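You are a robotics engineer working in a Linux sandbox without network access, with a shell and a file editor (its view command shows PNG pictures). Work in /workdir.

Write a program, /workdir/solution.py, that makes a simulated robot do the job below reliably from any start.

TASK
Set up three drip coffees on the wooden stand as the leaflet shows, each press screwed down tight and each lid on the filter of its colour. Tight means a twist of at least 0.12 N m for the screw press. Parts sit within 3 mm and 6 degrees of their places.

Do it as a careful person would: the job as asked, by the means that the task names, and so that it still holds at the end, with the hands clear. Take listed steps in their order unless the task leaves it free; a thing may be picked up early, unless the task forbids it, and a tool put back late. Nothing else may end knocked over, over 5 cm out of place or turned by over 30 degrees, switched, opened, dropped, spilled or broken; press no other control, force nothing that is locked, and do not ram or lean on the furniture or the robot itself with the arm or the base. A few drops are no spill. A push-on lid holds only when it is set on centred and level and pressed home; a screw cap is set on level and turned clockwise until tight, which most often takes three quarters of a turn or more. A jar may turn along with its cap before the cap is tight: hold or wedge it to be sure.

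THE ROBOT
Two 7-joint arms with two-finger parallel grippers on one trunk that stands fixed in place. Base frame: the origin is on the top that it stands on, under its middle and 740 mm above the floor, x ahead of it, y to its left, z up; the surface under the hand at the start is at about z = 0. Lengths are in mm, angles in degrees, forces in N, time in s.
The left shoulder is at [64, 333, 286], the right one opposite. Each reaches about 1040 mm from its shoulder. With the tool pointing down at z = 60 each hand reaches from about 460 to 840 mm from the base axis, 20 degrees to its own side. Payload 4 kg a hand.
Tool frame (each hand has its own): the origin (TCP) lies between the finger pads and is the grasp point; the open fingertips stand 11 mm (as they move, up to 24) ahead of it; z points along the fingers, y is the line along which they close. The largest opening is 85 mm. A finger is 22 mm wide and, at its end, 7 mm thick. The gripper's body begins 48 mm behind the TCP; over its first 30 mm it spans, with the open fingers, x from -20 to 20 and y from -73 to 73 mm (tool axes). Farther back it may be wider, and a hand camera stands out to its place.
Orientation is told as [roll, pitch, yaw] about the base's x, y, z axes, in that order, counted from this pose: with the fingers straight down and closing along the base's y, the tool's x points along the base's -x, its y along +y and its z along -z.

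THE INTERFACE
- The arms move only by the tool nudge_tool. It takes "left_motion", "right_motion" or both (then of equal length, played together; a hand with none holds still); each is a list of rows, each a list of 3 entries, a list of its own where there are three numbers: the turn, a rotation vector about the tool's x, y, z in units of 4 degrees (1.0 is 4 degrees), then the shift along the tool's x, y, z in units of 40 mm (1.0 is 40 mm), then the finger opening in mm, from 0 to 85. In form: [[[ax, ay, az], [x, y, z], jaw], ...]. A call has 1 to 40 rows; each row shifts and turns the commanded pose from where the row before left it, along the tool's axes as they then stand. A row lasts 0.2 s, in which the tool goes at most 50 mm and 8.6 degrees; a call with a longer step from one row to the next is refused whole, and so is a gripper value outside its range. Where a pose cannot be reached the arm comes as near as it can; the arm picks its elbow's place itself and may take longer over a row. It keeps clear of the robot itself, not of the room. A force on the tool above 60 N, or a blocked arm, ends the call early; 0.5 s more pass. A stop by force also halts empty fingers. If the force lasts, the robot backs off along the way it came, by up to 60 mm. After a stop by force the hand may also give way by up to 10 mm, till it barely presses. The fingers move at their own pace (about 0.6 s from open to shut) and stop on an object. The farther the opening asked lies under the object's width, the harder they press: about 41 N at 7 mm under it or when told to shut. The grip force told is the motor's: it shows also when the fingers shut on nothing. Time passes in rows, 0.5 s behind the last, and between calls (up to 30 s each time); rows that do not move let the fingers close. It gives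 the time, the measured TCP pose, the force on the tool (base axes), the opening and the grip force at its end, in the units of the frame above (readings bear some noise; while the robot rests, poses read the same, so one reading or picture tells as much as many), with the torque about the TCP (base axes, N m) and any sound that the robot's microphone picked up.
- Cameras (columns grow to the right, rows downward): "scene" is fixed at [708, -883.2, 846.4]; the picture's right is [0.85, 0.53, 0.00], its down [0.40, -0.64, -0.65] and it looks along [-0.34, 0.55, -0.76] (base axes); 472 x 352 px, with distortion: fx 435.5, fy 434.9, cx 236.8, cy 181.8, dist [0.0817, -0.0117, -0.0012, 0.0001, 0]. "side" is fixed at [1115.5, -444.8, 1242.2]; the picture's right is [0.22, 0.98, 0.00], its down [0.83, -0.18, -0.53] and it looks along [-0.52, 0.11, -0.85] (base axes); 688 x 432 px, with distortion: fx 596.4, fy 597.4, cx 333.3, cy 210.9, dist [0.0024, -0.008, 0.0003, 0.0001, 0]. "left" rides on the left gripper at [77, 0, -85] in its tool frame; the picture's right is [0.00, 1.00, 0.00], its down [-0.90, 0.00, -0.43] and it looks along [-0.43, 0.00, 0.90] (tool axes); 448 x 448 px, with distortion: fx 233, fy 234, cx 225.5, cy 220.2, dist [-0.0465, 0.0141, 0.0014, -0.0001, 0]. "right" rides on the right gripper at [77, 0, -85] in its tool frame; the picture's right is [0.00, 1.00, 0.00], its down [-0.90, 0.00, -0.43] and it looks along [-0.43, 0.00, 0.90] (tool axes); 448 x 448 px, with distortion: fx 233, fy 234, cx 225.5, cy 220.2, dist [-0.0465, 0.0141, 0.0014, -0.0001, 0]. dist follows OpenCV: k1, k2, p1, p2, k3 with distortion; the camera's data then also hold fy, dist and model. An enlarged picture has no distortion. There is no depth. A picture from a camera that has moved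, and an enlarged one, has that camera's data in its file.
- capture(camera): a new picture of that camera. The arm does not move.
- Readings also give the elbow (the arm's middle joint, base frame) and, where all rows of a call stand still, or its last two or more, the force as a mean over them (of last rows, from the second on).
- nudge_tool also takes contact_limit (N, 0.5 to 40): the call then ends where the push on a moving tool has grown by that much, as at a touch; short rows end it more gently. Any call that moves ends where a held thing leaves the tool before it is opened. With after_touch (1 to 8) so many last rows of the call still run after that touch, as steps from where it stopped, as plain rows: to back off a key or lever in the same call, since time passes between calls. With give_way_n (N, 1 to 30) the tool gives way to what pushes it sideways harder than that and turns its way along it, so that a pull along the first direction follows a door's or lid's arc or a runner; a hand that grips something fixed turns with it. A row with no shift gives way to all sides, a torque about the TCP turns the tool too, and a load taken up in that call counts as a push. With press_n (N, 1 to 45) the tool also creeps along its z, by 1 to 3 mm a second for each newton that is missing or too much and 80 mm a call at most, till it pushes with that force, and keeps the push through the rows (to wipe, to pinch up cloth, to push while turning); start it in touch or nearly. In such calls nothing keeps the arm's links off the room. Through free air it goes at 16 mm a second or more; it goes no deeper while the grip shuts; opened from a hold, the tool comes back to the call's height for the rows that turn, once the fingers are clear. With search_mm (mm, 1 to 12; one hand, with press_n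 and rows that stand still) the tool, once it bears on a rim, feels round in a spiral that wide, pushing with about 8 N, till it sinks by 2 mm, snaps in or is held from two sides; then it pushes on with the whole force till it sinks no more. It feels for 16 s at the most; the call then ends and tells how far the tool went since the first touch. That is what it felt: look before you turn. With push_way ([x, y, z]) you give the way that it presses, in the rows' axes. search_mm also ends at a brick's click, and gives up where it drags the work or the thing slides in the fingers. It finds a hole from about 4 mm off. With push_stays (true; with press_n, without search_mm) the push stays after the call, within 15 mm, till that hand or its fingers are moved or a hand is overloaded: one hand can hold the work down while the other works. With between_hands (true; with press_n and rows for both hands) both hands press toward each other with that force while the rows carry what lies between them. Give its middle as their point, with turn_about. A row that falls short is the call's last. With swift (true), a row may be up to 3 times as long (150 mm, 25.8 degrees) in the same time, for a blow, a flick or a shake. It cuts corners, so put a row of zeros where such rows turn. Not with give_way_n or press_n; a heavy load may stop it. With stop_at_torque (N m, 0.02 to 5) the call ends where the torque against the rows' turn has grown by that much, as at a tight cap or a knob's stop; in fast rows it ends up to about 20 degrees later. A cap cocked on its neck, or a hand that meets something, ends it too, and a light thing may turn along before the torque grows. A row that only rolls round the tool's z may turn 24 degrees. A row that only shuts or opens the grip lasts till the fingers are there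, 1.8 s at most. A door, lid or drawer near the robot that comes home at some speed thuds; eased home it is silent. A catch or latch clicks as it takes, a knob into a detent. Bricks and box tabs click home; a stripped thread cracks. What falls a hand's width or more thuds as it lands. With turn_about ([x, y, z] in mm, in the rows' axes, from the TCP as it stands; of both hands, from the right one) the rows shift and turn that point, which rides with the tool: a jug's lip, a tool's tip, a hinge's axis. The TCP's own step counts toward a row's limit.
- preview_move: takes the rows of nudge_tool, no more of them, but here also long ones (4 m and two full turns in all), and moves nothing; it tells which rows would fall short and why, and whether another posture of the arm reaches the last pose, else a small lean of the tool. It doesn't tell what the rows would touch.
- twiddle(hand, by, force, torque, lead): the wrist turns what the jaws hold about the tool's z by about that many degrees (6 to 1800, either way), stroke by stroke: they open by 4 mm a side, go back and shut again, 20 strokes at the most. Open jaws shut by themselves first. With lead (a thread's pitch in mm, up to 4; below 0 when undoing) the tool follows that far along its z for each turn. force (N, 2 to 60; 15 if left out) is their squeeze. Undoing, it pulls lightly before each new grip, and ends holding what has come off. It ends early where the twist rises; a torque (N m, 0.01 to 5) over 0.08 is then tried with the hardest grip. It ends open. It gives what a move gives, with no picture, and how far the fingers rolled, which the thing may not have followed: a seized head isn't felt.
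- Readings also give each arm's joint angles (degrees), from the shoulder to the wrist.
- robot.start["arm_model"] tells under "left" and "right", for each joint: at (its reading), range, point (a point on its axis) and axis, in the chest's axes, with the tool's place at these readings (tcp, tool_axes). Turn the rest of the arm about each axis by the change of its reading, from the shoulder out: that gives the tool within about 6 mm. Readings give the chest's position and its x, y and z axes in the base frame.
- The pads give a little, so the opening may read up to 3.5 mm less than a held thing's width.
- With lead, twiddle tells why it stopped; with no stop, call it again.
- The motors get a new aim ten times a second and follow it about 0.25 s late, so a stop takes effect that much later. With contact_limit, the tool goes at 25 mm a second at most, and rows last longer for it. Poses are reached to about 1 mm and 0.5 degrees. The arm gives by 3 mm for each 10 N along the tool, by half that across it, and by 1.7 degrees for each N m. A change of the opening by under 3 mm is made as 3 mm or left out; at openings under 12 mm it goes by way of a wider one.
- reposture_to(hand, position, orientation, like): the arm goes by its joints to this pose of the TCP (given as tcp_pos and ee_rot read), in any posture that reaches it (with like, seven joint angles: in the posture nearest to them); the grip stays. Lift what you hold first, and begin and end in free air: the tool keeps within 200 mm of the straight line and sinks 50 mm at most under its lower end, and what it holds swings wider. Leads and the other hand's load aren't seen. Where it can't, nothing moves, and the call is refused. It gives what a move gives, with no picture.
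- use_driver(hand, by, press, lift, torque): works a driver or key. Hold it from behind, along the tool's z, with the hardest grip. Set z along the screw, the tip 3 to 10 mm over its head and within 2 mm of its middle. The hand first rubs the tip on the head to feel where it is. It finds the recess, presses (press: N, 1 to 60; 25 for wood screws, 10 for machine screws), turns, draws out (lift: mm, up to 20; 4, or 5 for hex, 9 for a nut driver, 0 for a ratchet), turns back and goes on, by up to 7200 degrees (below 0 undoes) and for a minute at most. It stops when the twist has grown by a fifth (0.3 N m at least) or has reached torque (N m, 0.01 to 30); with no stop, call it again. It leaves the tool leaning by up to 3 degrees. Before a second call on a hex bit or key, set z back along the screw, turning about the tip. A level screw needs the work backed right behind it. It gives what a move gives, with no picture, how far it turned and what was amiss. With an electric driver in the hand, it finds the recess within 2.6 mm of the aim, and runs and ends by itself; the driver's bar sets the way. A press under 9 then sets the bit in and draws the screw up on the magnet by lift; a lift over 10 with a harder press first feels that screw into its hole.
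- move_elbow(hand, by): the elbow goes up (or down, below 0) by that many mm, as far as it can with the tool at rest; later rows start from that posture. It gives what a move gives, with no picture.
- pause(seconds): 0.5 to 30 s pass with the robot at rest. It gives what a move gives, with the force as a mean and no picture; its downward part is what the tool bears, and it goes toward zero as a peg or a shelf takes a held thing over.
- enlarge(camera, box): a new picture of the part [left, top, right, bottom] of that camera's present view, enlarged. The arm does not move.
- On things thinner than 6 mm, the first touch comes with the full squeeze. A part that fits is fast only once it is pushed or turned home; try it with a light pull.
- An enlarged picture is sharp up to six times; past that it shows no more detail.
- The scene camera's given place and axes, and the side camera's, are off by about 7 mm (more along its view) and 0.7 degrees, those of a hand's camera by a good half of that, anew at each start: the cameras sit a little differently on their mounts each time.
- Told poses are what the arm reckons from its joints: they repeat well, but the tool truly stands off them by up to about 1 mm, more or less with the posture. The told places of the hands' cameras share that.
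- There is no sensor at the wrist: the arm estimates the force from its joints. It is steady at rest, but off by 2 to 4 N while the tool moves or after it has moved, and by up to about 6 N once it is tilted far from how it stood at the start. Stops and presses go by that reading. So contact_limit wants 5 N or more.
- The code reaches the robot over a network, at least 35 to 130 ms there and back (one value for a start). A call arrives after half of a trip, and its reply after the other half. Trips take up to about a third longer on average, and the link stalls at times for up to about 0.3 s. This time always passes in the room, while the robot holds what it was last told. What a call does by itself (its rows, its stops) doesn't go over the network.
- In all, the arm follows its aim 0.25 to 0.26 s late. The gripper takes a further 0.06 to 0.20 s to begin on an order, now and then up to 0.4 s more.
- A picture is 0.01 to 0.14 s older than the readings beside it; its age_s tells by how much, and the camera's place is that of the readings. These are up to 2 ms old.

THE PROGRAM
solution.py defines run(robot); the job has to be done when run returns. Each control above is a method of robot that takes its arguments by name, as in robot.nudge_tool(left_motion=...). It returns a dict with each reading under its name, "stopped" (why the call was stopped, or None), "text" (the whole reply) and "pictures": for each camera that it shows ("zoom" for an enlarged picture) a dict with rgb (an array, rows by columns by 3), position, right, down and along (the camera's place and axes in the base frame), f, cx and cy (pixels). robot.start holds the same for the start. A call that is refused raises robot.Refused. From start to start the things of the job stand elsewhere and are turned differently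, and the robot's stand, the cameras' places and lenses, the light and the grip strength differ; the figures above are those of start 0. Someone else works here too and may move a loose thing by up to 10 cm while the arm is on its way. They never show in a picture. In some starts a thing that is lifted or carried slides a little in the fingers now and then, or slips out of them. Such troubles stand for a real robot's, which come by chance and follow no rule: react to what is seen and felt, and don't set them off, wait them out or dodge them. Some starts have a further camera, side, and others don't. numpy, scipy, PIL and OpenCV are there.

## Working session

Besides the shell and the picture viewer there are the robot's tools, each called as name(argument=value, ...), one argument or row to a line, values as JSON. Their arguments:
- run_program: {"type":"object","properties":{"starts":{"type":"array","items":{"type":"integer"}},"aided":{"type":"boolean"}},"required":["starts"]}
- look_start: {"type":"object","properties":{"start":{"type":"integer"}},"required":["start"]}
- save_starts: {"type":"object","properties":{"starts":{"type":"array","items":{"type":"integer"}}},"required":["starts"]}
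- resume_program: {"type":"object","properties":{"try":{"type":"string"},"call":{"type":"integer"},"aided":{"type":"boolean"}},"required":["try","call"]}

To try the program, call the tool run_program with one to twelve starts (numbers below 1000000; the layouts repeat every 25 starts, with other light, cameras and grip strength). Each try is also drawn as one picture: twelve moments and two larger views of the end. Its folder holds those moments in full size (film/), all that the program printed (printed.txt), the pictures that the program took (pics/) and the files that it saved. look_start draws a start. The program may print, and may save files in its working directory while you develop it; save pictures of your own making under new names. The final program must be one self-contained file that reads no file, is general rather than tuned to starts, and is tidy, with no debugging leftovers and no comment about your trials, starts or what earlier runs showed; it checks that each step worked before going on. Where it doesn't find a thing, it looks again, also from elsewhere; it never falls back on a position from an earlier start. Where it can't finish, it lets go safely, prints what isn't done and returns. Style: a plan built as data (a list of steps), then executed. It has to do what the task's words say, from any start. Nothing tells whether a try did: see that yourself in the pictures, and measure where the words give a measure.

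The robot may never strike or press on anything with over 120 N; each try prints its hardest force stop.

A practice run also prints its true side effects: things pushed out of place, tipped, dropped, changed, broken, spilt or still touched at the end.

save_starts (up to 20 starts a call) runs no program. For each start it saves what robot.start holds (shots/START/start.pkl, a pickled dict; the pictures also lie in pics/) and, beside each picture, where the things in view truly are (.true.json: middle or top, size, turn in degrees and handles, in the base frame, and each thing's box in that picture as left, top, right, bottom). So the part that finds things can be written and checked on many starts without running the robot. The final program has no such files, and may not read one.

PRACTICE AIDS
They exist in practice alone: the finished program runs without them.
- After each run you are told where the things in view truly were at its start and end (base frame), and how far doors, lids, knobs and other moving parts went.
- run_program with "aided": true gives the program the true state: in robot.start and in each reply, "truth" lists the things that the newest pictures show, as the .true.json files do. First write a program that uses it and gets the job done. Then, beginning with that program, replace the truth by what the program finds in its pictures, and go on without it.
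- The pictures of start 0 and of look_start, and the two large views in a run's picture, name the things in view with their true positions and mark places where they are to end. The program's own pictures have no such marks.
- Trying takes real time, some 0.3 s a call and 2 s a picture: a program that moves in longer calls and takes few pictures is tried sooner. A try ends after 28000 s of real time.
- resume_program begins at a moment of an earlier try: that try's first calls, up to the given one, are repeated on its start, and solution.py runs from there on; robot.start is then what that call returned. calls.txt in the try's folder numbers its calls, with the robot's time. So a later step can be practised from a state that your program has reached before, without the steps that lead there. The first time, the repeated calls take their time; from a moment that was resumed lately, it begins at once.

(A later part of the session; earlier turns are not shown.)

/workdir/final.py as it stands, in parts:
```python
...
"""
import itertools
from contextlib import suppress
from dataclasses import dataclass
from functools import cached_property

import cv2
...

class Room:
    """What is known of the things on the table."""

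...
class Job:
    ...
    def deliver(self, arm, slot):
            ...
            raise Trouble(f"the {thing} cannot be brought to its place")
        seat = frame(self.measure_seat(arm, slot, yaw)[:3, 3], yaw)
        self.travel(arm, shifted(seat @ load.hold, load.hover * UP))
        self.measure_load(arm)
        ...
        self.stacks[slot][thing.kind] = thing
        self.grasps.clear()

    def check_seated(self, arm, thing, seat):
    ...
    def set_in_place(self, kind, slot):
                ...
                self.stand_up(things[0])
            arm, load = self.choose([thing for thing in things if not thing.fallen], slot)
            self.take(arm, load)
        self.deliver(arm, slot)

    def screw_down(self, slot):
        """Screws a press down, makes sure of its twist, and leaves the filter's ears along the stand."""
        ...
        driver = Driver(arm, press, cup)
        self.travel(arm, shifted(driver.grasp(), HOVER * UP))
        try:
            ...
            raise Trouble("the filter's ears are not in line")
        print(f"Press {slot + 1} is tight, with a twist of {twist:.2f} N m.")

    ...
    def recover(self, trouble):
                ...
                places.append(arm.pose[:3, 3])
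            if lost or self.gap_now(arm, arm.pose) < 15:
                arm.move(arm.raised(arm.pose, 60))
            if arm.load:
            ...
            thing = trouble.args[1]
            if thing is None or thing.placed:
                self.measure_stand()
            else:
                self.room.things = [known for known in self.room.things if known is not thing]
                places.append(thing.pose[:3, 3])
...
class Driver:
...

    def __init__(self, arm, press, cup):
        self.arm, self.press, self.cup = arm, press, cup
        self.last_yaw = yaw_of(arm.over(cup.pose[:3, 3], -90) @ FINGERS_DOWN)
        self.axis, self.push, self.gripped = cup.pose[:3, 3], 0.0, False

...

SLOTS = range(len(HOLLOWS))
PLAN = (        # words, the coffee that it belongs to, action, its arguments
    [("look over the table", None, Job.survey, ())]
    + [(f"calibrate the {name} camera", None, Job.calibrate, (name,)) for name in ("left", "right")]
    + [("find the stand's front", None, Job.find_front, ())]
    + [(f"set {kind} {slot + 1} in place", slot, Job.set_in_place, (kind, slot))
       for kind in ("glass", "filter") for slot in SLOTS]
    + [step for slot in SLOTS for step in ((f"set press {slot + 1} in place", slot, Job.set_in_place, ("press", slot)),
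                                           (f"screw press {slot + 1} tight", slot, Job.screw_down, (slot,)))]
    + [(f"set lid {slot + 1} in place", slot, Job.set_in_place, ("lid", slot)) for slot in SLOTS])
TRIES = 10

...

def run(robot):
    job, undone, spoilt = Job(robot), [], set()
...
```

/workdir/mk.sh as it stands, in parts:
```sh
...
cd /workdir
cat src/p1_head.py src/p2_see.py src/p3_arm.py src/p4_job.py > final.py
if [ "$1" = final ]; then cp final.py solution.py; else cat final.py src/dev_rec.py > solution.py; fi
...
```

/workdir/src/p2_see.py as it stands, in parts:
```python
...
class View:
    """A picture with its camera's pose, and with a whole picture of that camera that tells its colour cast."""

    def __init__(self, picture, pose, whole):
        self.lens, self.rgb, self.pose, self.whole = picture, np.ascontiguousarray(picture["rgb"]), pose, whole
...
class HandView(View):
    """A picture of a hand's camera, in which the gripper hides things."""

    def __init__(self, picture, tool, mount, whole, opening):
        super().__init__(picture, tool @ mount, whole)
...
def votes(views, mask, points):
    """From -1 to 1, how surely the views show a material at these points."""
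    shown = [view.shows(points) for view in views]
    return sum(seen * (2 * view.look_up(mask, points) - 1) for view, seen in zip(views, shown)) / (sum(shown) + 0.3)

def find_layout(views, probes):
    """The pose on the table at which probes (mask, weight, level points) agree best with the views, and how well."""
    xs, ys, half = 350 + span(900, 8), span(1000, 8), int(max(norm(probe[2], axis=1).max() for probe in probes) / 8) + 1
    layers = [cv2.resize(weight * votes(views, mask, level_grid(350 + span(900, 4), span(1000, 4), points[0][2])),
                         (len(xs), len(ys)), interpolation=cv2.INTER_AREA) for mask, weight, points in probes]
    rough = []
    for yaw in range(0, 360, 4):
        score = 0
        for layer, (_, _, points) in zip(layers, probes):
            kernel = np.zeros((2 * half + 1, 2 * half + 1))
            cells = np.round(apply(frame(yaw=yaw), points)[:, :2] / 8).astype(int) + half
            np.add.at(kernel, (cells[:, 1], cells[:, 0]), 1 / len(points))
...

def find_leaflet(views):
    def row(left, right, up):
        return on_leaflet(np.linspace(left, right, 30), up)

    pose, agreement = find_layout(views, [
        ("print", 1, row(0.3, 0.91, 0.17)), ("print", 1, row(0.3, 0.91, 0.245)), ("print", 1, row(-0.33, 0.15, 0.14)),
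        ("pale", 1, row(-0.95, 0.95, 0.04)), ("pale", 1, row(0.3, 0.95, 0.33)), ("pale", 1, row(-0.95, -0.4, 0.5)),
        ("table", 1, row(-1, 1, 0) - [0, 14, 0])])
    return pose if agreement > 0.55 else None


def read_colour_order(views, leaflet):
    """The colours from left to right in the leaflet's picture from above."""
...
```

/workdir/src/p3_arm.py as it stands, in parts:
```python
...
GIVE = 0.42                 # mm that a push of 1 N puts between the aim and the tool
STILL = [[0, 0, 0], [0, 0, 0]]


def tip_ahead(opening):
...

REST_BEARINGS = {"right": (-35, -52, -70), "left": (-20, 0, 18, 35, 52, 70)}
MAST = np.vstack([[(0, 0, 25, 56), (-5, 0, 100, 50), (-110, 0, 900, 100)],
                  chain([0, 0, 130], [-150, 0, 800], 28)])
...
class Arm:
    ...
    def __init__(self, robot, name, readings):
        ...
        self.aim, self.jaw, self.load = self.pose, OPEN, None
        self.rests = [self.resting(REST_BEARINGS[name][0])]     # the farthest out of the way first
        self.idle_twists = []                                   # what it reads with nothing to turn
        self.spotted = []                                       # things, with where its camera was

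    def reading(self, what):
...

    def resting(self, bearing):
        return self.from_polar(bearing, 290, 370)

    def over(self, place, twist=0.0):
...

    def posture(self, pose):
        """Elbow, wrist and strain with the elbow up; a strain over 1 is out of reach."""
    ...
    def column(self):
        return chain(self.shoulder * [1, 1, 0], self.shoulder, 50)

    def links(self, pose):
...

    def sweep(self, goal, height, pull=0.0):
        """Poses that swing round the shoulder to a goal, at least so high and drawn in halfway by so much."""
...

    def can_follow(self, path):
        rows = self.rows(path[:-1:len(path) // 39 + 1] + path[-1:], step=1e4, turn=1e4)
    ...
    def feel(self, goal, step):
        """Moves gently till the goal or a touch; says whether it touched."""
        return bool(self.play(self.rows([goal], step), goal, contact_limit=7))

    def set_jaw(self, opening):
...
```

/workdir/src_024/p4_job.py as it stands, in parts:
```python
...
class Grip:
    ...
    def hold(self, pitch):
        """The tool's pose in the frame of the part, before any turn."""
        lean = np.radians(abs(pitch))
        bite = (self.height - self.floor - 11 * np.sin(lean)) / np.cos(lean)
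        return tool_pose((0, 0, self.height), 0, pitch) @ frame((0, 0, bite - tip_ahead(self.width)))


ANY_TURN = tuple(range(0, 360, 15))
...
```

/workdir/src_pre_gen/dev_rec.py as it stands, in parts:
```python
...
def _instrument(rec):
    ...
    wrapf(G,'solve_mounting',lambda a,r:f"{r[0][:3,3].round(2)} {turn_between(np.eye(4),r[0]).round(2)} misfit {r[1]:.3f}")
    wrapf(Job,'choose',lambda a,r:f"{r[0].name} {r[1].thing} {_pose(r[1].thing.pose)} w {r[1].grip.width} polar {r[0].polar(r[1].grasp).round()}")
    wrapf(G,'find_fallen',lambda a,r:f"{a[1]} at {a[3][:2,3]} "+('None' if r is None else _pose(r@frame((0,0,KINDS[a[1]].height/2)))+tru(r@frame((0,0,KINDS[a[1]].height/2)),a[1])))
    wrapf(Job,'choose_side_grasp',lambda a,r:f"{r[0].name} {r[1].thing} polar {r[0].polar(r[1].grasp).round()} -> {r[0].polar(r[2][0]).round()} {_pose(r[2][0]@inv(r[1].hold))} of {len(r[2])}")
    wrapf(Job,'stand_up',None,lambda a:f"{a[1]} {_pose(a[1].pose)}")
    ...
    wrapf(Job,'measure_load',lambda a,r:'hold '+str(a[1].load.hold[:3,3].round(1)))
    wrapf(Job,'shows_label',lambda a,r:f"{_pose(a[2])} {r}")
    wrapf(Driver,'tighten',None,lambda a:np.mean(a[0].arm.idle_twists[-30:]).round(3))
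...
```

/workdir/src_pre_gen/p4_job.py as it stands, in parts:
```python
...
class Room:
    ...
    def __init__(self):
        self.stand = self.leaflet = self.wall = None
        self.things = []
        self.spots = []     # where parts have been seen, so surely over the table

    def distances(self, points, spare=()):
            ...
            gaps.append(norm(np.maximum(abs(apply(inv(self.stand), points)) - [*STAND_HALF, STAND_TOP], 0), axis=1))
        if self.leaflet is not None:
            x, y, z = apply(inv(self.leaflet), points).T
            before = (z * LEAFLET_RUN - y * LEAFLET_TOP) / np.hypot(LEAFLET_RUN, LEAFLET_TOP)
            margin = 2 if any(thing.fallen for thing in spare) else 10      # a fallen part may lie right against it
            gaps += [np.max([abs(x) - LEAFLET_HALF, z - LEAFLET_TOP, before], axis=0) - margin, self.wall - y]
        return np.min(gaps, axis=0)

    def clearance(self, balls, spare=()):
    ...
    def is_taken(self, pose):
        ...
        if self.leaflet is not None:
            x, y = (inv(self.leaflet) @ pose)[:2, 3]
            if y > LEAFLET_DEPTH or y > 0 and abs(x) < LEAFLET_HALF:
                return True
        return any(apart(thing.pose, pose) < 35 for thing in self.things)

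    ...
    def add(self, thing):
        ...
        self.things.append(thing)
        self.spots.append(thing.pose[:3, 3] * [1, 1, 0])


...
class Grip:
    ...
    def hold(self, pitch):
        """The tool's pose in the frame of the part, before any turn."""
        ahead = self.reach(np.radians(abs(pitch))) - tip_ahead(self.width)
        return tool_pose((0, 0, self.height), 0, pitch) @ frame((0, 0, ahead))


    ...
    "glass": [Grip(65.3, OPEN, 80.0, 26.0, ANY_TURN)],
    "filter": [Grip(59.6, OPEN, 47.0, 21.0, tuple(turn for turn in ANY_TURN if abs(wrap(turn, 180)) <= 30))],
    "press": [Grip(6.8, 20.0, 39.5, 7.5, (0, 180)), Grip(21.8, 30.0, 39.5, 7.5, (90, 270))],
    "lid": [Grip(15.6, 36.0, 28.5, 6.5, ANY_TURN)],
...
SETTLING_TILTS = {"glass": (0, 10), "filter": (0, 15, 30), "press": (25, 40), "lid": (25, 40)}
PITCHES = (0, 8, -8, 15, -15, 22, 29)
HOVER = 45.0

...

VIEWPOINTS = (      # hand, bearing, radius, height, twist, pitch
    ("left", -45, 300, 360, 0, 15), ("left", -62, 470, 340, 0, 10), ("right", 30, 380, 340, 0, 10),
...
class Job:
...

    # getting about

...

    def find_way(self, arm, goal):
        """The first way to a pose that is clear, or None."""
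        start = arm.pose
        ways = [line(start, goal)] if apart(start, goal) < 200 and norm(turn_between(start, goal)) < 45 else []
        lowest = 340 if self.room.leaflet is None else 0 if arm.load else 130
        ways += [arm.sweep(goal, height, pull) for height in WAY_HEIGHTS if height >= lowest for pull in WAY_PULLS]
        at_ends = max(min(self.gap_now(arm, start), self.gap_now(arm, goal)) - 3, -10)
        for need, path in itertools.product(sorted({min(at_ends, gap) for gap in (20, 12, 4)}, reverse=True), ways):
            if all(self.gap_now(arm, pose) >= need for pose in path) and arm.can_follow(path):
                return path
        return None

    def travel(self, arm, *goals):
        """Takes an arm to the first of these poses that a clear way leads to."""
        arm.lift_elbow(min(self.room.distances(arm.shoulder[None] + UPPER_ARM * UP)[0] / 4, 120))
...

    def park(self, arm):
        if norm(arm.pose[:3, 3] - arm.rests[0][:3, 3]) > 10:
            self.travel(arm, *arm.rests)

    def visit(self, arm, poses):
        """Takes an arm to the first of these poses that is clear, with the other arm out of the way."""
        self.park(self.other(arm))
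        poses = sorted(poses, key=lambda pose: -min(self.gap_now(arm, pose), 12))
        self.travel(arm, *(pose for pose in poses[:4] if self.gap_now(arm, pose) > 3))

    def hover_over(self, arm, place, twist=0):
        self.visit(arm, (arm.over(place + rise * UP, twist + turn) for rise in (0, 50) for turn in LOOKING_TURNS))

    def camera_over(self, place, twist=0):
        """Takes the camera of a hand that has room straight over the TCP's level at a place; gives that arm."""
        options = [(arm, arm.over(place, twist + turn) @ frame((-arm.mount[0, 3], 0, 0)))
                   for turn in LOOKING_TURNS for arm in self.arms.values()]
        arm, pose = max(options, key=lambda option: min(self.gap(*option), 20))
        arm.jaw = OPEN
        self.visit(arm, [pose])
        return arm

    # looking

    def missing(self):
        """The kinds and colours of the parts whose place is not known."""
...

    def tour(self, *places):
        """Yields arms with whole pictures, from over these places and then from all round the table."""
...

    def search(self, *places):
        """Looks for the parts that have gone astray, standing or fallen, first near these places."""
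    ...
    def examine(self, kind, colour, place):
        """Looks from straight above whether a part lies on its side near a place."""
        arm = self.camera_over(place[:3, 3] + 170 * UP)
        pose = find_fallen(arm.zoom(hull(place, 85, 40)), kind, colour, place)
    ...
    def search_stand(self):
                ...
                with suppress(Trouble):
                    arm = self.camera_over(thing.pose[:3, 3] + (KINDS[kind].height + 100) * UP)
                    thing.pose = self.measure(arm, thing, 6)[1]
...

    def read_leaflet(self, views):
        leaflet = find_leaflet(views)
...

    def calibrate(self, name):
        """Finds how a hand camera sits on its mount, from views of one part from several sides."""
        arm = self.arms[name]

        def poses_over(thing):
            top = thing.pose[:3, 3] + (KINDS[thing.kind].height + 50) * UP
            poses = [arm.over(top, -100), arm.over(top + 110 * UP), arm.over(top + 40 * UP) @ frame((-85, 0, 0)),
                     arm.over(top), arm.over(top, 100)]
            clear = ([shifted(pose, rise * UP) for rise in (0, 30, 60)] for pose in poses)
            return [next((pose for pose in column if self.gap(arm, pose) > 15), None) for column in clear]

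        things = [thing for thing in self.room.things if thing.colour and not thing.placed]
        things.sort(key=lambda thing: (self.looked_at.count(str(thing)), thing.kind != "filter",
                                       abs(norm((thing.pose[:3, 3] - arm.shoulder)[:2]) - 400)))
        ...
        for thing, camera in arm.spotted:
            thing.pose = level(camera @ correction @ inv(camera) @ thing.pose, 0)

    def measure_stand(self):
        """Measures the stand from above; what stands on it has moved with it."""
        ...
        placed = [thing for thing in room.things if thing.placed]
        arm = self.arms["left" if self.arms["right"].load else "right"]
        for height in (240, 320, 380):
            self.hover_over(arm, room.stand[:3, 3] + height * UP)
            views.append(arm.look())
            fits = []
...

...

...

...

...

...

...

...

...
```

```bash
cd /workdir && python3 - <<'E'
from ed import sub
# ---------- seeing
sub(2,'''    """A picture with its camera's pose, and with a whole picture of that camera that tells its colour cast."""
''','''    """A picture with its camera's pose, and with a whole picture of that camera that tells its colour cast."""
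    TRUST = 0.3     # the fixed cameras are far off and known only roughly
''')
sub(2,'''    """A picture of a hand's camera, in which the gripper hides things."""
''','''    """A picture of a hand's camera, in which the gripper hides things."""
    TRUST = 1.0
''')
sub(2,'''    shown = [view.shows(points) for view in views]
    return sum(seen''','''    shown = [view.TRUST * view.shows(points) for view in views]
    return sum(seen''')
sub(2,'''    xs, ys, half = 350 + span(900, 8), span(1000, 8), int(max(norm(probe[2], axis=1).max() for probe in probes) / 8) + 1
    layers = [cv2.resize(weight * votes(views, mask, level_grid(350 + span(900, 4), span(1000, 4), points[0][2])),
                         (len(xs), len(ys)), interpolation=cv2.INTER_AREA) for mask, weight, points in probes]
    rough = []
    for yaw in range(0, 360, 4):
        score = 0
        for layer, (_, _, points) in zip(layers, probes):
            kernel = np.zeros((2 * half + 1, 2 * half + 1))
''','''    xs, ys, rough = 350 + span(800, 8), span(960, 8), []
    layers = [weight * votes(views, mask, level_grid(xs, ys, points[0][2])) for mask, weight, points in probes]
    for yaw in range(0, 360, 4):
        score = 0
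        for layer, (_, _, points) in zip(layers, probes):
            half = int(norm(points, axis=1).max() / 8) + 1
            kernel = np.zeros((2 * half + 1, 2 * half + 1))
''')
sub(2,'''def find_leaflet(views):
    def row(left, right, up):
        return on_leaflet(np.linspace(left, right, 30), up)

    pose, agreement = find_layout(views, [
        ("print", 1, row(0.3, 0.91, 0.17)), ("print", 1, row(0.3, 0.91, 0.245)), ("print", 1, row(-0.33, 0.15, 0.14)),
        ("pale", 1, row(-0.95, 0.95, 0.04)), ("pale", 1, row(0.3, 0.95, 0.33)), ("pale", 1, row(-0.95, -0.4, 0.5)),
        ("table", 1, row(-1, 1, 0) - [0, 14, 0])])
    return pose if agreement > 0.55 else None
''','''def find_leaflet(views):
    """The leaflet, by its print and by the table's edge behind it; None if it does not show."""
    def row(left, right, up, back=0):
        return on_leaflet(np.linspace(left, right, 30), up) + [0, back, 0]

    pose, agreement = find_layout(views, [
        ("print", 1, row(0.3, 0.91, 0.17)), ("print", 1, row(0.3, 0.91, 0.245)), ("print", 1, row(-0.33, 0.15, 0.14)),
        ("pale", 1, row(-0.95, 0.95, 0.04)), ("pale", 1, row(0.3, 0.95, 0.33)), ("pale", 1, row(-0.95, -0.4, 0.5)),
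        ("table", 1, row(-1, 1, 0, -14)), ("table", -1, row(-2.6, 2.6, 0, 260)),
        ("table", 1, np.vstack([row(-2.6, -1.5, 0, 170), row(1.5, 2.6, 0, 170)]))])
    return pose if agreement > 0.25 else None
''')
# ---------- arm
sub(3,'''REST_BEARINGS = {"right": (-35, -52, -70), "left": (-20, 0, 18, 35, 52, 70)}
MAST''','MAST')
sub(3,'''        self.rests = [self.resting(REST_BEARINGS[name][0])]     # the farthest out of the way first
        self.idle_twists = []                                   # what it reads with nothing to turn
        self.spotted = []                                       # things, with where its camera was
''','''        self.usable = True          # but not once its camera has failed to be calibrated
        self.rests = [self.pose]    # the farthest out of the way first
        self.idle_twists = []       # what it reads with nothing to turn
        self.spotted = []           # things, with where its camera was
''')
sub(3,'''    def resting(self, bearing):
        return self.from_polar(bearing, 290, 370)
''','''    def resting(self, outward):
        """A pose high over all that the other arm does, turned so far away from that arm."""
        return self.from_polar(outward * np.sign(self.shoulder[1]), 240, 865, 0, 75)
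''')
sub(3,'''    def posture(self, pose):''','''    def hovering(self, place, twist=0.0):
        """Upright poses over a place or nearly so, the best first."""
        poses = (self.raised(self.over(place, twist + turn), rise) for rise in (0, 50) for turn in LOOKING_TURNS)
        return [pose for pose in poses if norm(pose[:2, 3] - place[:2]) < 70]

    def looking_down(self, place, twist=0.0):
        """Poses with the camera at a place, the best first."""
        yaw = heading(place - self.shoulder) + 180 + twist
        return [tool_pose(place, yaw + turn, pitch) @ frame(-self.mount[:3, 3])
                for pitch in (0, 25, -20, 45) for turn in LOOKING_TURNS]

    def posture(self, pose):''')
sub(3,'''STILL = [[0, 0, 0], [0, 0, 0]]
''','''STILL = [[0, 0, 0], [0, 0, 0]]
LOOKING_TURNS = (0, 45, -45, 90, -90)
''')
sub(3,'''        return chain(self.shoulder * [1, 1, 0], self.shoulder, 50)
''','''        return np.vstack([chain(self.shoulder * [1, 1, 0], self.shoulder, 50), (*self.shoulder, 62)])
''')
s=open('src/p3_arm.py').read()
a=s.index('    def sweep('); b=s.index('    def can_follow')
s=s[:a]+'''    def sweep(self, goal, height, detour):
        """Yields poses that swing round the shoulder to a goal, at least so high and by three corners.

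        The detour moves each corner by a bearing, a radius, a height and a twist.
        """
        first, last = self.polar(self.pose), self.polar(goal)
        felt = self.twist_sign * self.reading("joint angles")[6]
        first[3] = felt + wrap(first[3] - felt)
        corners = np.array([first, first, (first + last) / 2, last, last])
        if self.load:
            corners[2, 2] = min(first[2], last[2])
        corners[1:4, :4] += detour
        corners[1:4, 2] = np.maximum(corners[1:4, 2], height)
        for a, b in zip(corners, corners[1:]):
            arc = np.radians(b[0] - a[0]) * max(a[1], b[1])
            count = int(max(norm([arc, *(b - a)[1:3]]) / 30, norm((b - a)[3:]) / 7)) + 1
            for values in np.linspace(a, b, count + 1)[1:]:
                if norm(b - a) > 1 and norm(values - last) > 1:
                    yield self.from_polar(*values)
        yield goal

'''+s[b:]
open('src/p3_arm.py','w').write(s)
sub(3,'''        return bool(self.play(self.rows([goal], step), goal, contact_limit=7))
''','''        touched = self.play(self.rows([goal], step), goal, contact_limit=7)
        if not touched and norm(self.pose[:3, 3] - goal[:3, 3]) > 5:
            raise Trouble(f"the {self.name} arm falls short")
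        return bool(touched)
''')
# ---------- room
sub(4,'''        self.stand = self.leaflet = self.wall = None
        self.things = []
        self.spots = []     # where parts have been seen, so surely over the table
''','''        self.stand = self.leaflet = None
        self.corner = None      # of the two walls, in the leaflet's frame
        self.things = []

    def places(self, margin):
        """Points all over the part of the table that is in use, and so far beyond."""
        grid = level_grid(span(450 + margin, 30), span(270 + margin, 30) - 270, 0)
        return apply(self.leaflet, grid.reshape(-1, 3))
''')
sub(4,'''            gaps += [np.max([abs(x) - LEAFLET_HALF, z - LEAFLET_TOP, before], axis=0) - margin, self.wall - y]
''','''            gaps += [np.max([abs(x) - LEAFLET_HALF, z - LEAFLET_TOP, before], axis=0) - margin,
                     self.corner[0] - x, self.corner[1] - y]
''')
sub(4,'''        if self.leaflet is not None:
            x, y = (inv(self.leaflet) @ pose)[:2, 3]
            if y > LEAFLET_DEPTH or y > 0 and abs(x) < LEAFLET_HALF:
                return True
''','''        x, y = (inv(self.leaflet) @ pose)[:2, 3]
        if y > LEAFLET_DEPTH or y > 0 and abs(x) < LEAFLET_HALF:
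            return True
''')
sub(4,'''        self.spots.append(thing.pose[:3, 3] * [1, 1, 0])
''','')
sub(4,'''        ahead = self.reach(np.radians(abs(pitch))) - tip_ahead(self.width)
        return tool_pose((0, 0, self.height), 0, pitch) @ frame((0, 0, ahead))
''','''        lean = np.radians(abs(pitch))
        more = max(4 - self.reach(lean), 0)     # fingers that would hardly reach the axis cross it higher up
        ahead = self.reach(lean) + more - tip_ahead(self.width)
        return tool_pose((0, 0, self.height + more * np.cos(lean)), 0, pitch) @ frame((0, 0, ahead))
''')
sub(4,'''    "filter": [Grip(59.6, OPEN, 47.0, 21.0, tuple(turn for turn in ANY_TURN if abs(wrap(turn, 180)) <= 30))],
''','''    "filter": [Grip(59.6, OPEN, 47.0, 21.0, tuple(turn for turn in ANY_TURN if abs(wrap(turn, 180)) <= 30)),
               Grip(59.6, OPEN, 47.0, 21.0, (45, 135, 225, 315))],
''')
sub(4,'''PITCHES = (0, 8, -8, 15, -15, 22, 29)
''','''PITCHES = (0, 8, -8, 15, -15, 22, -22, 29)
FAR_PITCHES = (-29, 36, 43, 50)     # only for bringing a part within easier reach
''')
s=open('src/p4_job.py').read()
def rep(a,b,new):
    global s
    i=s.index(a); j=s.index(b,i)
    s=s[:i]+new+s[j:]
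rep('VIEWPOINTS = (','    # getting about','''LOOKOUTS = ((280, 300, 0, -10), (300, 360, 0, 15), (470, 340, 0, 10), (600, 330, 0, 25))    # radius to pitch
PLAIN_WAYS = [(height, np.outer([0, 1, 0], [0, -pull, 0, 0]))
              for height in (0, 130, 165, 200, 240, 290, 340, 400, 470) for pull in (0, 120, -120, 240)]
DETOURS = [(130, detour) for detour in np.random.default_rng(0).normal([0, 0, 100, 0], [12, 110, 90, 45], (200, 3, 4))]
NO_WAY = -np.inf


class Job:
    def __init__(self, robot):
        readings = dict(robot.start)
        self.arms = {name: Arm(robot, name, readings) for name in ("right", "left")}
        self.room = Room()
        self.colours = None
        self.stacks = [{} for _ in HOLLOWS]
        self.views = [arm.view(arm.lens) for arm in self.arms.values()]
        self.fixed_views = [View(picture, camera_pose(picture), picture)
                            for name, picture in robot.start["pictures"].items() if name not in self.arms]
        self.looked_at, self.grasps = [], []    # what was tried before, so that the next try differs

    @property
    def hands(self):
        return [arm for arm in self.arms.values() if arm.usable]

''')
rep('    def find_way','    def travel','''    def find_way(self, arm, goal):
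        """The first way to a pose that is clear, or None."""
        start = arm.pose
        near = apart(start, goal) < 200 and norm(turn_between(start, goal)) < 45
        ways = [partial(line, start, goal)] if near else []
        ways += [partial(arm.sweep, goal, height, detour) for height, detour in PLAIN_WAYS + DETOURS
                 if height or arm.load]
        at_ends = max(min(self.gap_now(arm, start), self.gap_now(arm, goal)) - 3, -10)
        for need, way in itertools.product(sorted({min(at_ends, gap) for gap in (20, 12, 4)}, reverse=True), ways):
            if all(self.gap_now(arm, pose) >= need for pose in way()) and arm.can_follow(list(way())):
                return list(way())
        return None

''')
rep('    def park','    # looking','''    def park(self, arm):
        if arm.load:
            raise Trouble(f"the {arm.name} hand still holds the {arm.load.thing}")
        if norm(arm.pose[:3, 3] - arm.rests[0][:3, 3]) > 10:
            self.travel(arm, *arm.rests)
            arm.lift_elbow(30)

    def visit(self, arm, poses):
        """Takes an arm to the first of these poses that is clear, with the other arm out of the way."""
        self.park(self.other(arm))
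        poses = sorted(poses, key=lambda pose: -min(self.gap_now(arm, pose), 12))
        self.travel(arm, *(pose for pose in poses[:4] if self.gap_now(arm, pose) > 3))

    def send(self, poses_of, *arguments):
        """Sends the open hand that has most room to one of its poses; gives that arm."""
        def merit(arm):
            poses = poses_of(arm, *arguments)
            return max((min(self.gap(arm, pose), 20) - k for k, pose in enumerate(poses)), default=NO_WAY)

        arm = max(self.hands, key=merit)
        arm.jaw = OPEN
        self.visit(arm, poses_of(arm, *arguments))
        return arm

''')
rep('    def tour','    def search(','''    def lookouts(self):
        """Yields arms with poses, each of which shows the most of what has been seen least of the table."""
        points, options = self.room.places(90) + 30 * UP, []
        posts = [frame(), *(frame(arm.shoulder * [1, 1, 0]) for arm in self.arms.values())]
        for arm, bearing, values in itertools.product(self.hands, range(-126, 127, 18), LOOKOUTS):
            pose = arm.from_polar(bearing, *values)
            if self.gap(arm, pose) > 20:
                view = HandView(arm.lens, pose, arm.mount, arm.lens, OPEN)
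                steep = unit(view.pose[:3, 3] - points)[:, 2] > 0.8
                hidden = np.any([behind(view, points, post, 55, 330) for post in posts], axis=0)
                options.append((arm, pose, view.shows(points) & steep & ~hidden))
        unseen = np.ones(len(points))
        for _ in range(min(len(options), 15)):
            gains = [unseen @ shown / (1000 + norm(arm.pose[:3, 3] - pose[:3, 3])) for arm, pose, shown in options]
            arm, pose, shown = options.pop(np.argmax(gains))
            unseen[shown] /= 4
            yield arm, pose

    def tour(self, *places):
        """Yields arms with whole pictures, from over these places and then from all round the table."""
        for place, twist in itertools.product(places, (70, -70)):
            with suppress(Trouble):
                arm = self.send(Arm.looking_down, place * [1, 1, 0] + 365 * UP, twist)
                yield arm, arm.look()
        for arm, pose in self.lookouts():
            arm.jaw = OPEN
            with suppress(Trouble):
                self.visit(arm, [pose])
                yield arm, arm.look()

    def find_walls(self):
        """Finds the leaflet, which stands along a wall; till then the hands only rise and turn on the spot."""
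        for turn in LOOKING_TURNS:
            leaflet = find_leaflet(self.views + self.fixed_views)
            if leaflet is not None:
                break
            for arm in self.arms.values():
                arm.move(*arm.sweep(arm.from_polar(*arm.polar(arm.pose)[:2], 360, turn), 360, 0))
                self.views.append(arm.look())
        else:
            raise Trouble("the leaflet is not to be seen")
        shoulders = apply(inv(leaflet), [arm.shoulder for arm in self.arms.values()])
        self.room.leaflet, self.room.corner = leaflet, np.maximum(ROOM_CORNER, shoulders.max(axis=0)[:2] + [150, 90])
        for arm in self.arms.values():
            rests = [arm.resting(outward) for outward in range(30, -61, -10)]
            arm.rests = sorted(rests, key=lambda pose: -min(self.room.clearance(moved_balls(pose, hand_balls(OPEN))), 80))[:3]

    def survey(self):
        """Looks over the table till the stand, the leaflet's colours and all parts are known."""
        room = self.room
        for count, (arm, view) in enumerate(self.tour()):
            self.views.append(view)
            if room.stand is None and count > 0:
                pose, agreement = find_stand(self.views)
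                room.stand = pose if agreement > 0.62 else None
            if self.colours is None and count > 1:
                self.find_walls()
                self.colours = read_colour_order(self.views, room.leaflet)
            self.look_round(arm, view)
            if room.stand is not None and self.colours and not self.missing():
                return
        if room.stand is None or self.colours is None:
            raise Trouble("the stand or the leaflet's colours are not to be seen")

''')
s=s.replace('arm = self.camera_over(place[:3, 3] + 170 * UP)','arm = self.send(Arm.looking_down, place[:3, 3] + 255 * UP)')
s=s.replace('arm = self.camera_over(thing.pose[:3, 3] + (KINDS[kind].height + 100) * UP)','arm = self.send(Arm.looking_down, thing.pose[:3, 3] + (KINDS[kind].height + 185) * UP)')
rep('    def read_leaflet','        things = [thing for thing in self.room.things if thing.colour and','''    def calibrate(self, name):
        """Finds how a hand camera sits on its mount, from views of one part from several sides."""
        arm = self.arms[name]
        arm.usable = False

        def poses_over(thing):
            top = thing.pose[:3, 3] + (KINDS[thing.kind].height + 50) * UP
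            kinds = ([arm.over(top, -100), arm.over(top, -65)], [arm.over(top + 110 * UP)],
                     [arm.over(top + 40 * UP) @ frame((-85, 0, 0))], [arm.over(top)], [arm.over(top, 100), arm.over(top, 65)])
            choices = ([arm.raised(pose, rise) for pose in poses for rise in (0, 30, 60)] for poses in kinds)
            return [next((pose for pose in poses if self.gap(arm, pose) > 15), None) for poses in choices]

''')
s=s.replace('''            thing.pose = level(camera @ correction @ inv(camera) @ thing.pose, 0)
''','''            thing.pose = level(camera @ correction @ inv(camera) @ thing.pose, 0)
        arm.usable = True
''')
s=s.replace('''        arm = self.arms["left" if self.arms["right"].load else "right"]
        for height in (240, 320, 380):
            self.hover_over(arm, room.stand[:3, 3] + height * UP)
            views.append(arm.look())
''','''        for height in (240, 320, 380):
            views.append(self.send(Arm.hovering, room.stand[:3, 3] + height * UP).look())
''')
rep('    def find_front','    # moving parts','''    def find_front(self):
        """Turns the stand's frame so that the label lies on the side of -y."""
        self.measure_stand()
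        stand = same_way(self.room.stand, self.room.leaflet)
        turned = stand @ frame(yaw=180)
        here = self.shows_label(stand)
        there = None if here else self.shows_label(turned)
        if here == there:
            raise Trouble("the stand's label is not to be seen")
        self.room.stand = turned if there or here is False else stand

    def shows_label(self, stand):
        """Whether the label is on the side of -y; None if that side cannot be seen."""
        x, z = np.meshgrid(span(45, 1.5), span(5, 2.5) + STAND_TOP / 2)
        face = apply(stand, np.c_[x.ravel(), np.full(x.size, -STAND_HALF[1] - 1), z.ravel()])
        poses = [stand @ tool_pose((along, -STAND_HALF[1] - out, 200), 90 + turn)
                 for turn in (0, 40, -40, 80, -80) for out in (60, 90) for along in (0, 60, -60)]
        options = [(arm, pose) for arm in self.hands for pose in poses if self.gap(arm, pose) > 15]
        for arm, pose in options[::len(options) // 4 + 1]:
            with suppress(Trouble):
                self.visit(arm, [pose])
                view = arm.zoom(face)
                shown = view.shows(face) & ~np.any([behind(view, face, *body) for body in self.room.bodies()], axis=0)
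                if shown.mean() > 0.4:
                    return bool(view.look_up("pale", face[shown]).mean() > 0.35)
        return None

''')
rep('    def best_delivery','    def take(','''    def tried_before(self, arm, grasp):
        """The cost of a pose that is like earlier ones which came to nothing."""
        return sum(8 + 20 * (norm(turn_between(old, grasp)) < 40) for hand, old in self.grasps
                   if hand is arm and apart(old, grasp) < 20)

    def best_delivery(self, arm, load, slot):
        """The merit and the yaw of the best way to set a part in its place."""
        seat, spare = self.seat_of(load.thing.kind, slot)[:3, 3], [load.thing, *self.stacks[slot].values()]
        poses = {yaw: frame(seat, yaw) @ load.hold for yaw in ANY_TURN}
        return max((self.ease(arm, pose, load, spare, load.hover) - self.tried_before(arm, pose), yaw)
                   for yaw, pose in poses.items())

    def top_grasps(self, arm, things, grip, pitch):
        """Yields the merits, the hand and the loads of the grasps by which it gets at upright parts."""
        for thing, turn in itertools.product(things, grip.turns):
            load = Load(thing, grip, grip.hold(pitch), turn)
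            ease = self.ease(arm, load.grasp, load, self.room.around(thing), HOVER)
            if ease > NO_WAY:
                cost = 1.5 * abs(pitch) + 8 * (arm.name == "left") + 15 * GRIPS[thing.kind].index(grip)
                yield ease - cost - self.tried_before(arm, load.grasp) + 99 * thing.astray_on_stand, arm, load

    def choose(self, things, slot):
        """The merit, hand and load of the best way to bring one of these parts to the stand; no load if none."""
        best = NO_WAY, None, None
        for pitch in PITCHES:
            for arm, grip in itertools.product(self.hands, GRIPS[things[0].kind]):
                for merit, _, load in heapq.nlargest(1, self.top_grasps(arm, things, grip, pitch), key=FIRST):
                    best = max(best, (merit + self.best_delivery(arm, load, slot)[0], arm, load), key=FIRST)
            if best[0] > 30 - 1.5 * abs(pitch):
                break
        return best

''')
s=s.replace('''        thing = load.thing
        arm.jaw = OPEN
        self.visit(arm, [arm.raised(load.grasp, rise)''','''        thing = load.thing
        self.grasps.append((arm, load.grasp))
        arm.jaw = OPEN
        self.visit(arm, [arm.raised(load.grasp, rise)''')
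rep('    def free_places','    def landings','''    def free_places(self, thing):
        """Yields roomy places on the table for a part, those near its own first."""
        here, free = thing.body[0][:3, 3] * [1, 1, 0], []
        places = np.vstack([here, self.room.places(0)])
        posts = np.array([(0, 0), *(arm.shoulder[:2] for arm in self.arms.values())])
        to_robot = norm(places[:, None, :2] - posts, axis=2).min(axis=1) - 80
        room = np.minimum(self.room.distances(places, [thing]), to_robot)
        for k in (0, *np.argsort(norm(places - here, axis=1) / 15 - np.minimum(room, 110))):
            if room[k] > 55 and all(norm(places[k] - place) > 70 for place in free):
                free.append(places[k])
                yield places[k]

''')
s=s.replace('itertools.product(self.free_places(thing), range(0, 360, 30))','itertools.product(itertools.islice(self.free_places(thing), 9), range(0, 360, 30))')
s=s.replace('ease = max(self.ease(arm, grasp, again, [thing], HOVER) for arm in self.arms.values())','ease = max(self.ease(arm, grasp, again, [thing], HOVER) for arm in self.hands)')
rep('    def side_grasps','    def measure_load','''    def side_grasps(self, thing):
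        """Yields the merits, hands and loads of the grasps that get at a fallen part."""
        for arm, grip in itertools.product(self.hands, SIDE_GRIPS[thing.kind]):
            for turn, pitch in itertools.product(grip.turns, grip.pitches):
                half = frame(yaw=180 * round(turn / 180))
                load = Load(thing, grip, half @ grip.hold(-pitch * half[0, 0]), wrap(turn, 180))
                ease = self.ease(arm, load.grasp, load, [thing], HOVER)
                if ease > NO_WAY:
                    yield ease - abs(load.turn) / 2 - 30 * grip.overhung - self.tried_before(arm, load.grasp), arm, load

    def choose_move(self, thing, grasps, landings):
        """The best hand and load for moving a part on the table, and the hand's poses for setting it down."""
        options = []
        for (taking, arm, load), (merit, pose) in itertools.product(grasps, landings):
            end = pose @ load.hold
            ease = self.ease(arm, shifted(end, 12 * UP), load, [thing], HOVER)
            if ease > NO_WAY:
                way = apart(load.grasp, end) / 30 + norm(turn_between(load.grasp, end)) / 8
                options.append((taking + merit + ease - way, arm, load, end))
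        if not options:
            raise Trouble(f"no hand gets at the {thing}")
        options.sort(key=FIRST, reverse=True)
        _, arm, load, _ = options[0]
        return arm, load, [option[3] for option in options if option[2] is load]

    def set_down(self, arm, ends):
        """Lowers the held part onto the table at the first of these poses of the hand that it gets to."""
        thing = arm.load.thing
        self.travel(arm, *(shifted(pose, 35 * UP) for pose in ends[:8]))
        arm.feel(shifted(arm.aim, -43 * UP), 3)
        pose = arm.pose @ inv(arm.load.hold) @ frame(yaw=-arm.load.turn)
        thing.pose = pose if tilt_of(pose) > 60 else level(pose, 0)
        self.let_go(arm)

    def stand_up(self, thing):
        """Takes a fallen part across its axis, turns it in the air and sets it on its foot."""
        arm, load, ends = self.choose_move(thing, self.side_grasps(thing), self.landings(thing))
        self.grasps.append((arm, load.grasp))
        arm.jaw = load.grip.opening
        back = -load.grasp[:3, 2] if load.grip.overhung else UP
        self.visit(arm, [shifted(load.grasp, (HOVER + rise) * back) for rise in (20, 50, 80)])
        self.lift(arm, load)
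        self.set_down(arm, ends)
        if thing.fallen:
            raise Missing(f"the {thing} had to be laid down elsewhere first", thing)

    def bring_nearer(self, thing, slot):
        """Moves a part to where a hand can take it to its place on the stand."""
        grasps = [grasp for arm, grip, pitch in itertools.product(self.hands, GRIPS[thing.kind], PITCHES + FAR_PITCHES)
                  for grasp in heapq.nlargest(3, self.top_grasps(arm, [thing], grip, pitch), key=FIRST)]
        poses = (frame(place, yaw) for place in self.free_places(thing) for yaw in range(0, 180, 45))
        merits = ((self.choose([Thing(thing.kind, thing.colour, pose)], slot)[0], pose) for pose in poses)
        good = list(itertools.islice((pair for pair in merits if pair[0] > NO_WAY), 24))
        ...

''')
open('src/p4_job.py','w').write(s)
E
grep -n "hover_over\|camera_over" src/p4_job.py
```

```text
713:                self.hover_over(arm, seat[:3, 3] + (KINDS[thing.kind].height + 80) * UP, twist)
766:        self.hover_over(arm, cup.pose[:3, 3] + 140 * UP)
```

```bash
cd /workdir && python3 - <<'E'
from ed import sub
s=open('src/p4_job.py').read()
def rep(a,b,new):
    global s
    i=s.index(a); j=s.index(b,i)
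    s=s[:i]+new+s[j:]
rep('    def bring_nearer','    def measure_load','''    def bring_nearer(self, thing, slot):
        """Moves a part to where a hand can take it to its place on the stand."""
        def merit(place):
            turned = (Thing(thing.kind, thing.colour, frame(place, yaw)) for yaw in (0, 90))
            return min(self.choose([there], slot)[0] for there in turned)

        good = filter(lambda pair: pair[0] > NO_WAY, ((merit(place), place) for place in self.free_places(thing)))
        landings = [(merit, frame(place, yaw)) for merit, place in itertools.islice(good, 6) for yaw in ANY_TURN[::2]]
        grasps = [grasp for arm, grip, pitch in itertools.product(self.hands, GRIPS[thing.kind], PITCHES + FAR_PITCHES)
                  for grasp in heapq.nlargest(1, self.top_grasps(arm, [thing], grip, pitch), key=FIRST)]
        arm, load, ends = self.choose_move(thing, grasps, landings)
        self.take(arm, load)
        self.set_down(arm, ends)

''')
s=s.replace('''        seat = frame(self.measure_seat(arm, slot, yaw)[:3, 3], yaw)
''','''        self.grasps.append((arm, frame(self.seat_of(thing.kind, slot)[:3, 3], yaw) @ load.hold))
        seat = frame(self.measure_seat(arm, slot, yaw)[:3, 3], yaw)
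''')
s=s.replace('''                self.hover_over(arm, seat[:3, 3] + (KINDS[thing.kind].height + 80) * UP, twist)
''','''                arm = self.send(Arm.hovering, seat[:3, 3] + (KINDS[thing.kind].height + 80) * UP, twist)
''')
s=s.replace('self.hover_over(arm, cup.pose[:3, 3] + 140 * UP)','self.visit(arm, arm.hovering(cup.pose[:3, 3] + 140 * UP))')
s=s.replace('''            arm, load = self.choose([thing for thing in things if not thing.fallen], slot)
            self.take(arm, load)
''','''            things = [thing for thing in things if not thing.fallen]
            _, arm, load = self.choose(things, slot)
            if load is None:
                self.bring_nearer(things[0], slot)
                _, arm, load = self.choose(things, slot)
            if load is None:
                raise Trouble(f"no hand gets the {things[0]} to its place")
            self.take(arm, load)
''')
rep('    def screw_down','        self.travel(arm, shifted(driver.grasp()','''    def choose_stroke(self, cup):
        """The hand that has most room for half turns over a filter, and its pose halfway through them."""
        top, spare, options = cup.pose[:3, 3] + 45 * UP, self.room.around(cup), []
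        for arm, middle in itertools.product(self.hands, (0, 25, -25, 50, -50)):
            gap = min(self.gap(arm, arm.over(top + rise * UP, middle + twist), spare, Driver.GRIP.opening)
                      for twist in range(-90, 91, 15) for rise in (0, HOVER))
            cost = abs(middle) / 10 + 10 * (arm.name == "left") + self.tried_before(arm, arm.over(top, middle)) / 4
            options.append((min(gap, 25) - cost, arm, arm.over(top, middle)))
        merit, arm, halfway = max(options, key=FIRST)
        if merit == NO_WAY:
            raise Trouble("no hand gets upright over the press")
        self.grasps.append((arm, halfway))
        return arm, halfway

    def screw_down(self, slot):
        """Screws a press down, makes sure of its twist, and leaves the filter's ears along the stand."""
        press, cup = self.stacks[slot]["press"], self.stacks[slot]["filter"]
        arm, halfway = self.choose_stroke(cup)
        self.look_into(arm, cup, press)
        driver = Driver(arm, press, cup, halfway)
''')
s=s.replace('''        print(f"Press {slot + 1} is tight''','''        self.grasps.clear()
        print(f"Press {slot + 1} is tight''')
s=s.replace('''    def __init__(self, arm, press, cup):
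        self.arm, self.press, self.cup = arm, press, cup
        self.last_yaw = yaw_of(arm.over(cup.pose[:3, 3], -90) @ FINGERS_DOWN)
''','''    def __init__(self, arm, press, cup, halfway):
        self.arm, self.press, self.cup = arm, press, cup
        self.last_yaw = yaw_of(halfway @ FINGERS_DOWN) - 90
''')
s=s.replace('''            if lost or self.gap_now(arm, arm.pose) < 15:
''','''            if arm.pose[2, 3] < 400 and (lost or self.gap_now(arm, arm.pose) < 15):
''')
s=s.replace('''            if thing is None or thing.placed:
                self.measure_stand()
''','''            if thing is None or thing.placed:
                self.put_back()
                self.measure_stand()
''')
rep('SLOTS = range','TRIES = 10','''SLOTS = range(len(HOLLOWS))
PLAN = (        # words, the coffees that cannot do without it, action, its arguments
    [("find the walls", SLOTS, Job.find_walls, ()), ("look over the table", SLOTS, Job.survey, ())]
    + [(f"calibrate the {name} camera", (), Job.calibrate, (name,)) for name in ("left", "right")]
    + [("find the stand's front", SLOTS, Job.find_front, ())]
    + [(f"set {kind} {slot + 1} in place", [slot], Job.set_in_place, (kind, slot))
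       for kind in ("glass", "filter") for slot in SLOTS]
    + [step for slot in SLOTS for step in ((f"set press {slot + 1} in place", [slot], Job.set_in_place, ("press", slot)),
                                           (f"screw press {slot + 1} tight", [slot], Job.screw_down, (slot,)))]
    + [(f"set lid {slot + 1} in place", [slot], Job.set_in_place, ("lid", slot)) for slot in SLOTS])
''')
i=s.index('def run(robot):')
s=s[:i]+'''def carry_out(robot, job, words, action, arguments):
    """Tries a step till it works; says whether it did."""
    for _ in range(TRIES):
        trouble = attempt(robot, action, job, *arguments)
        if trouble is None:
            return True
        print(f"{words}: {trouble.args[0]}")
        attempt(robot, job.recover, trouble)
    attempt(robot, job.put_back)
    return False


def run(robot):
    job, undone, spoilt = Job(robot), [], set()
    for words, coffees, action, arguments in PLAN:
        hopeless = spoilt.issuperset(coffees or SLOTS)
        if (hopeless or not carry_out(robot, job, words, action, arguments)) and coffees:
            undone.append(words)
            spoilt.update(coffees)
    attempt(robot, job.put_back)
    attempt(robot, job.clear_hands)
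    print("Not done: " + "; ".join(undone) if undone else "All three coffees are set up.")
'''
s=s.replace('NO_WAY = -np.inf\n','NO_WAY = -np.inf\nFIRST = itemgetter(0)\n')
s=s.replace('''class Room:
    """What is''','''ROOM_CORNER = (720.0, LEAFLET_DEPTH + 10)      # the nearest that the two walls can be, in the leaflet's frame


class Room:
    """What is''').replace("# of the two walls, in the leaflet's frame\n        self.things","# of the two walls\n        self.things")
open('src/p4_job.py','w').write(s)
sub(1,'import itertools\n','import heapq\nimport itertools\n')
sub(1,'from functools import cached_property\n','from functools import cached_property, partial\nfrom operator import itemgetter\n')
sub('d',"""wrapf(Job,'choose',lambda a,r:f"{r[0].name} {r[1].thing} {_pose(r[1].thing.pose)} w {r[1].grip.width} polar {r[0].polar(r[1].grasp).round()}")""",
"""wrapf(Job,'take',None,lambda a:f"{a[1].name} {a[2].thing} {_pose(a[2].thing.pose)} w {a[2].grip.width} turn {a[2].turn} polar {a[1].polar(a[2].grasp).round()}")
    wrapf(Job,'choose_stroke',lambda a,r:f"{r[0].name} {r[0].polar(r[1]).round()}")
    wrapf(Job,'find_walls',lambda a,r:f"{_pose(a[0].room.leaflet)} {a[0].room.corner.round()} {[m.polar(m.rests[0])[0].round() for m in a[0].arms.values()]}")""")
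sub('d',"wrapf(Job,'choose_side_grasp'","wrapf(Job,'choose_move'")
sub('d','f"{_pose(a[2])} {r}"','f"{_pose(a[1])} {r}"')
E
./mk.sh; python3 -m pyflakes final.py 2>&1 | head; awk 'length>120{print FILENAME": "FNR}' src/p*.py
```

```text
python3.13: No module named pyflakes
src/p4_job.py: 357
src/p4_job.py: 422
src/p4_job.py: 985
```

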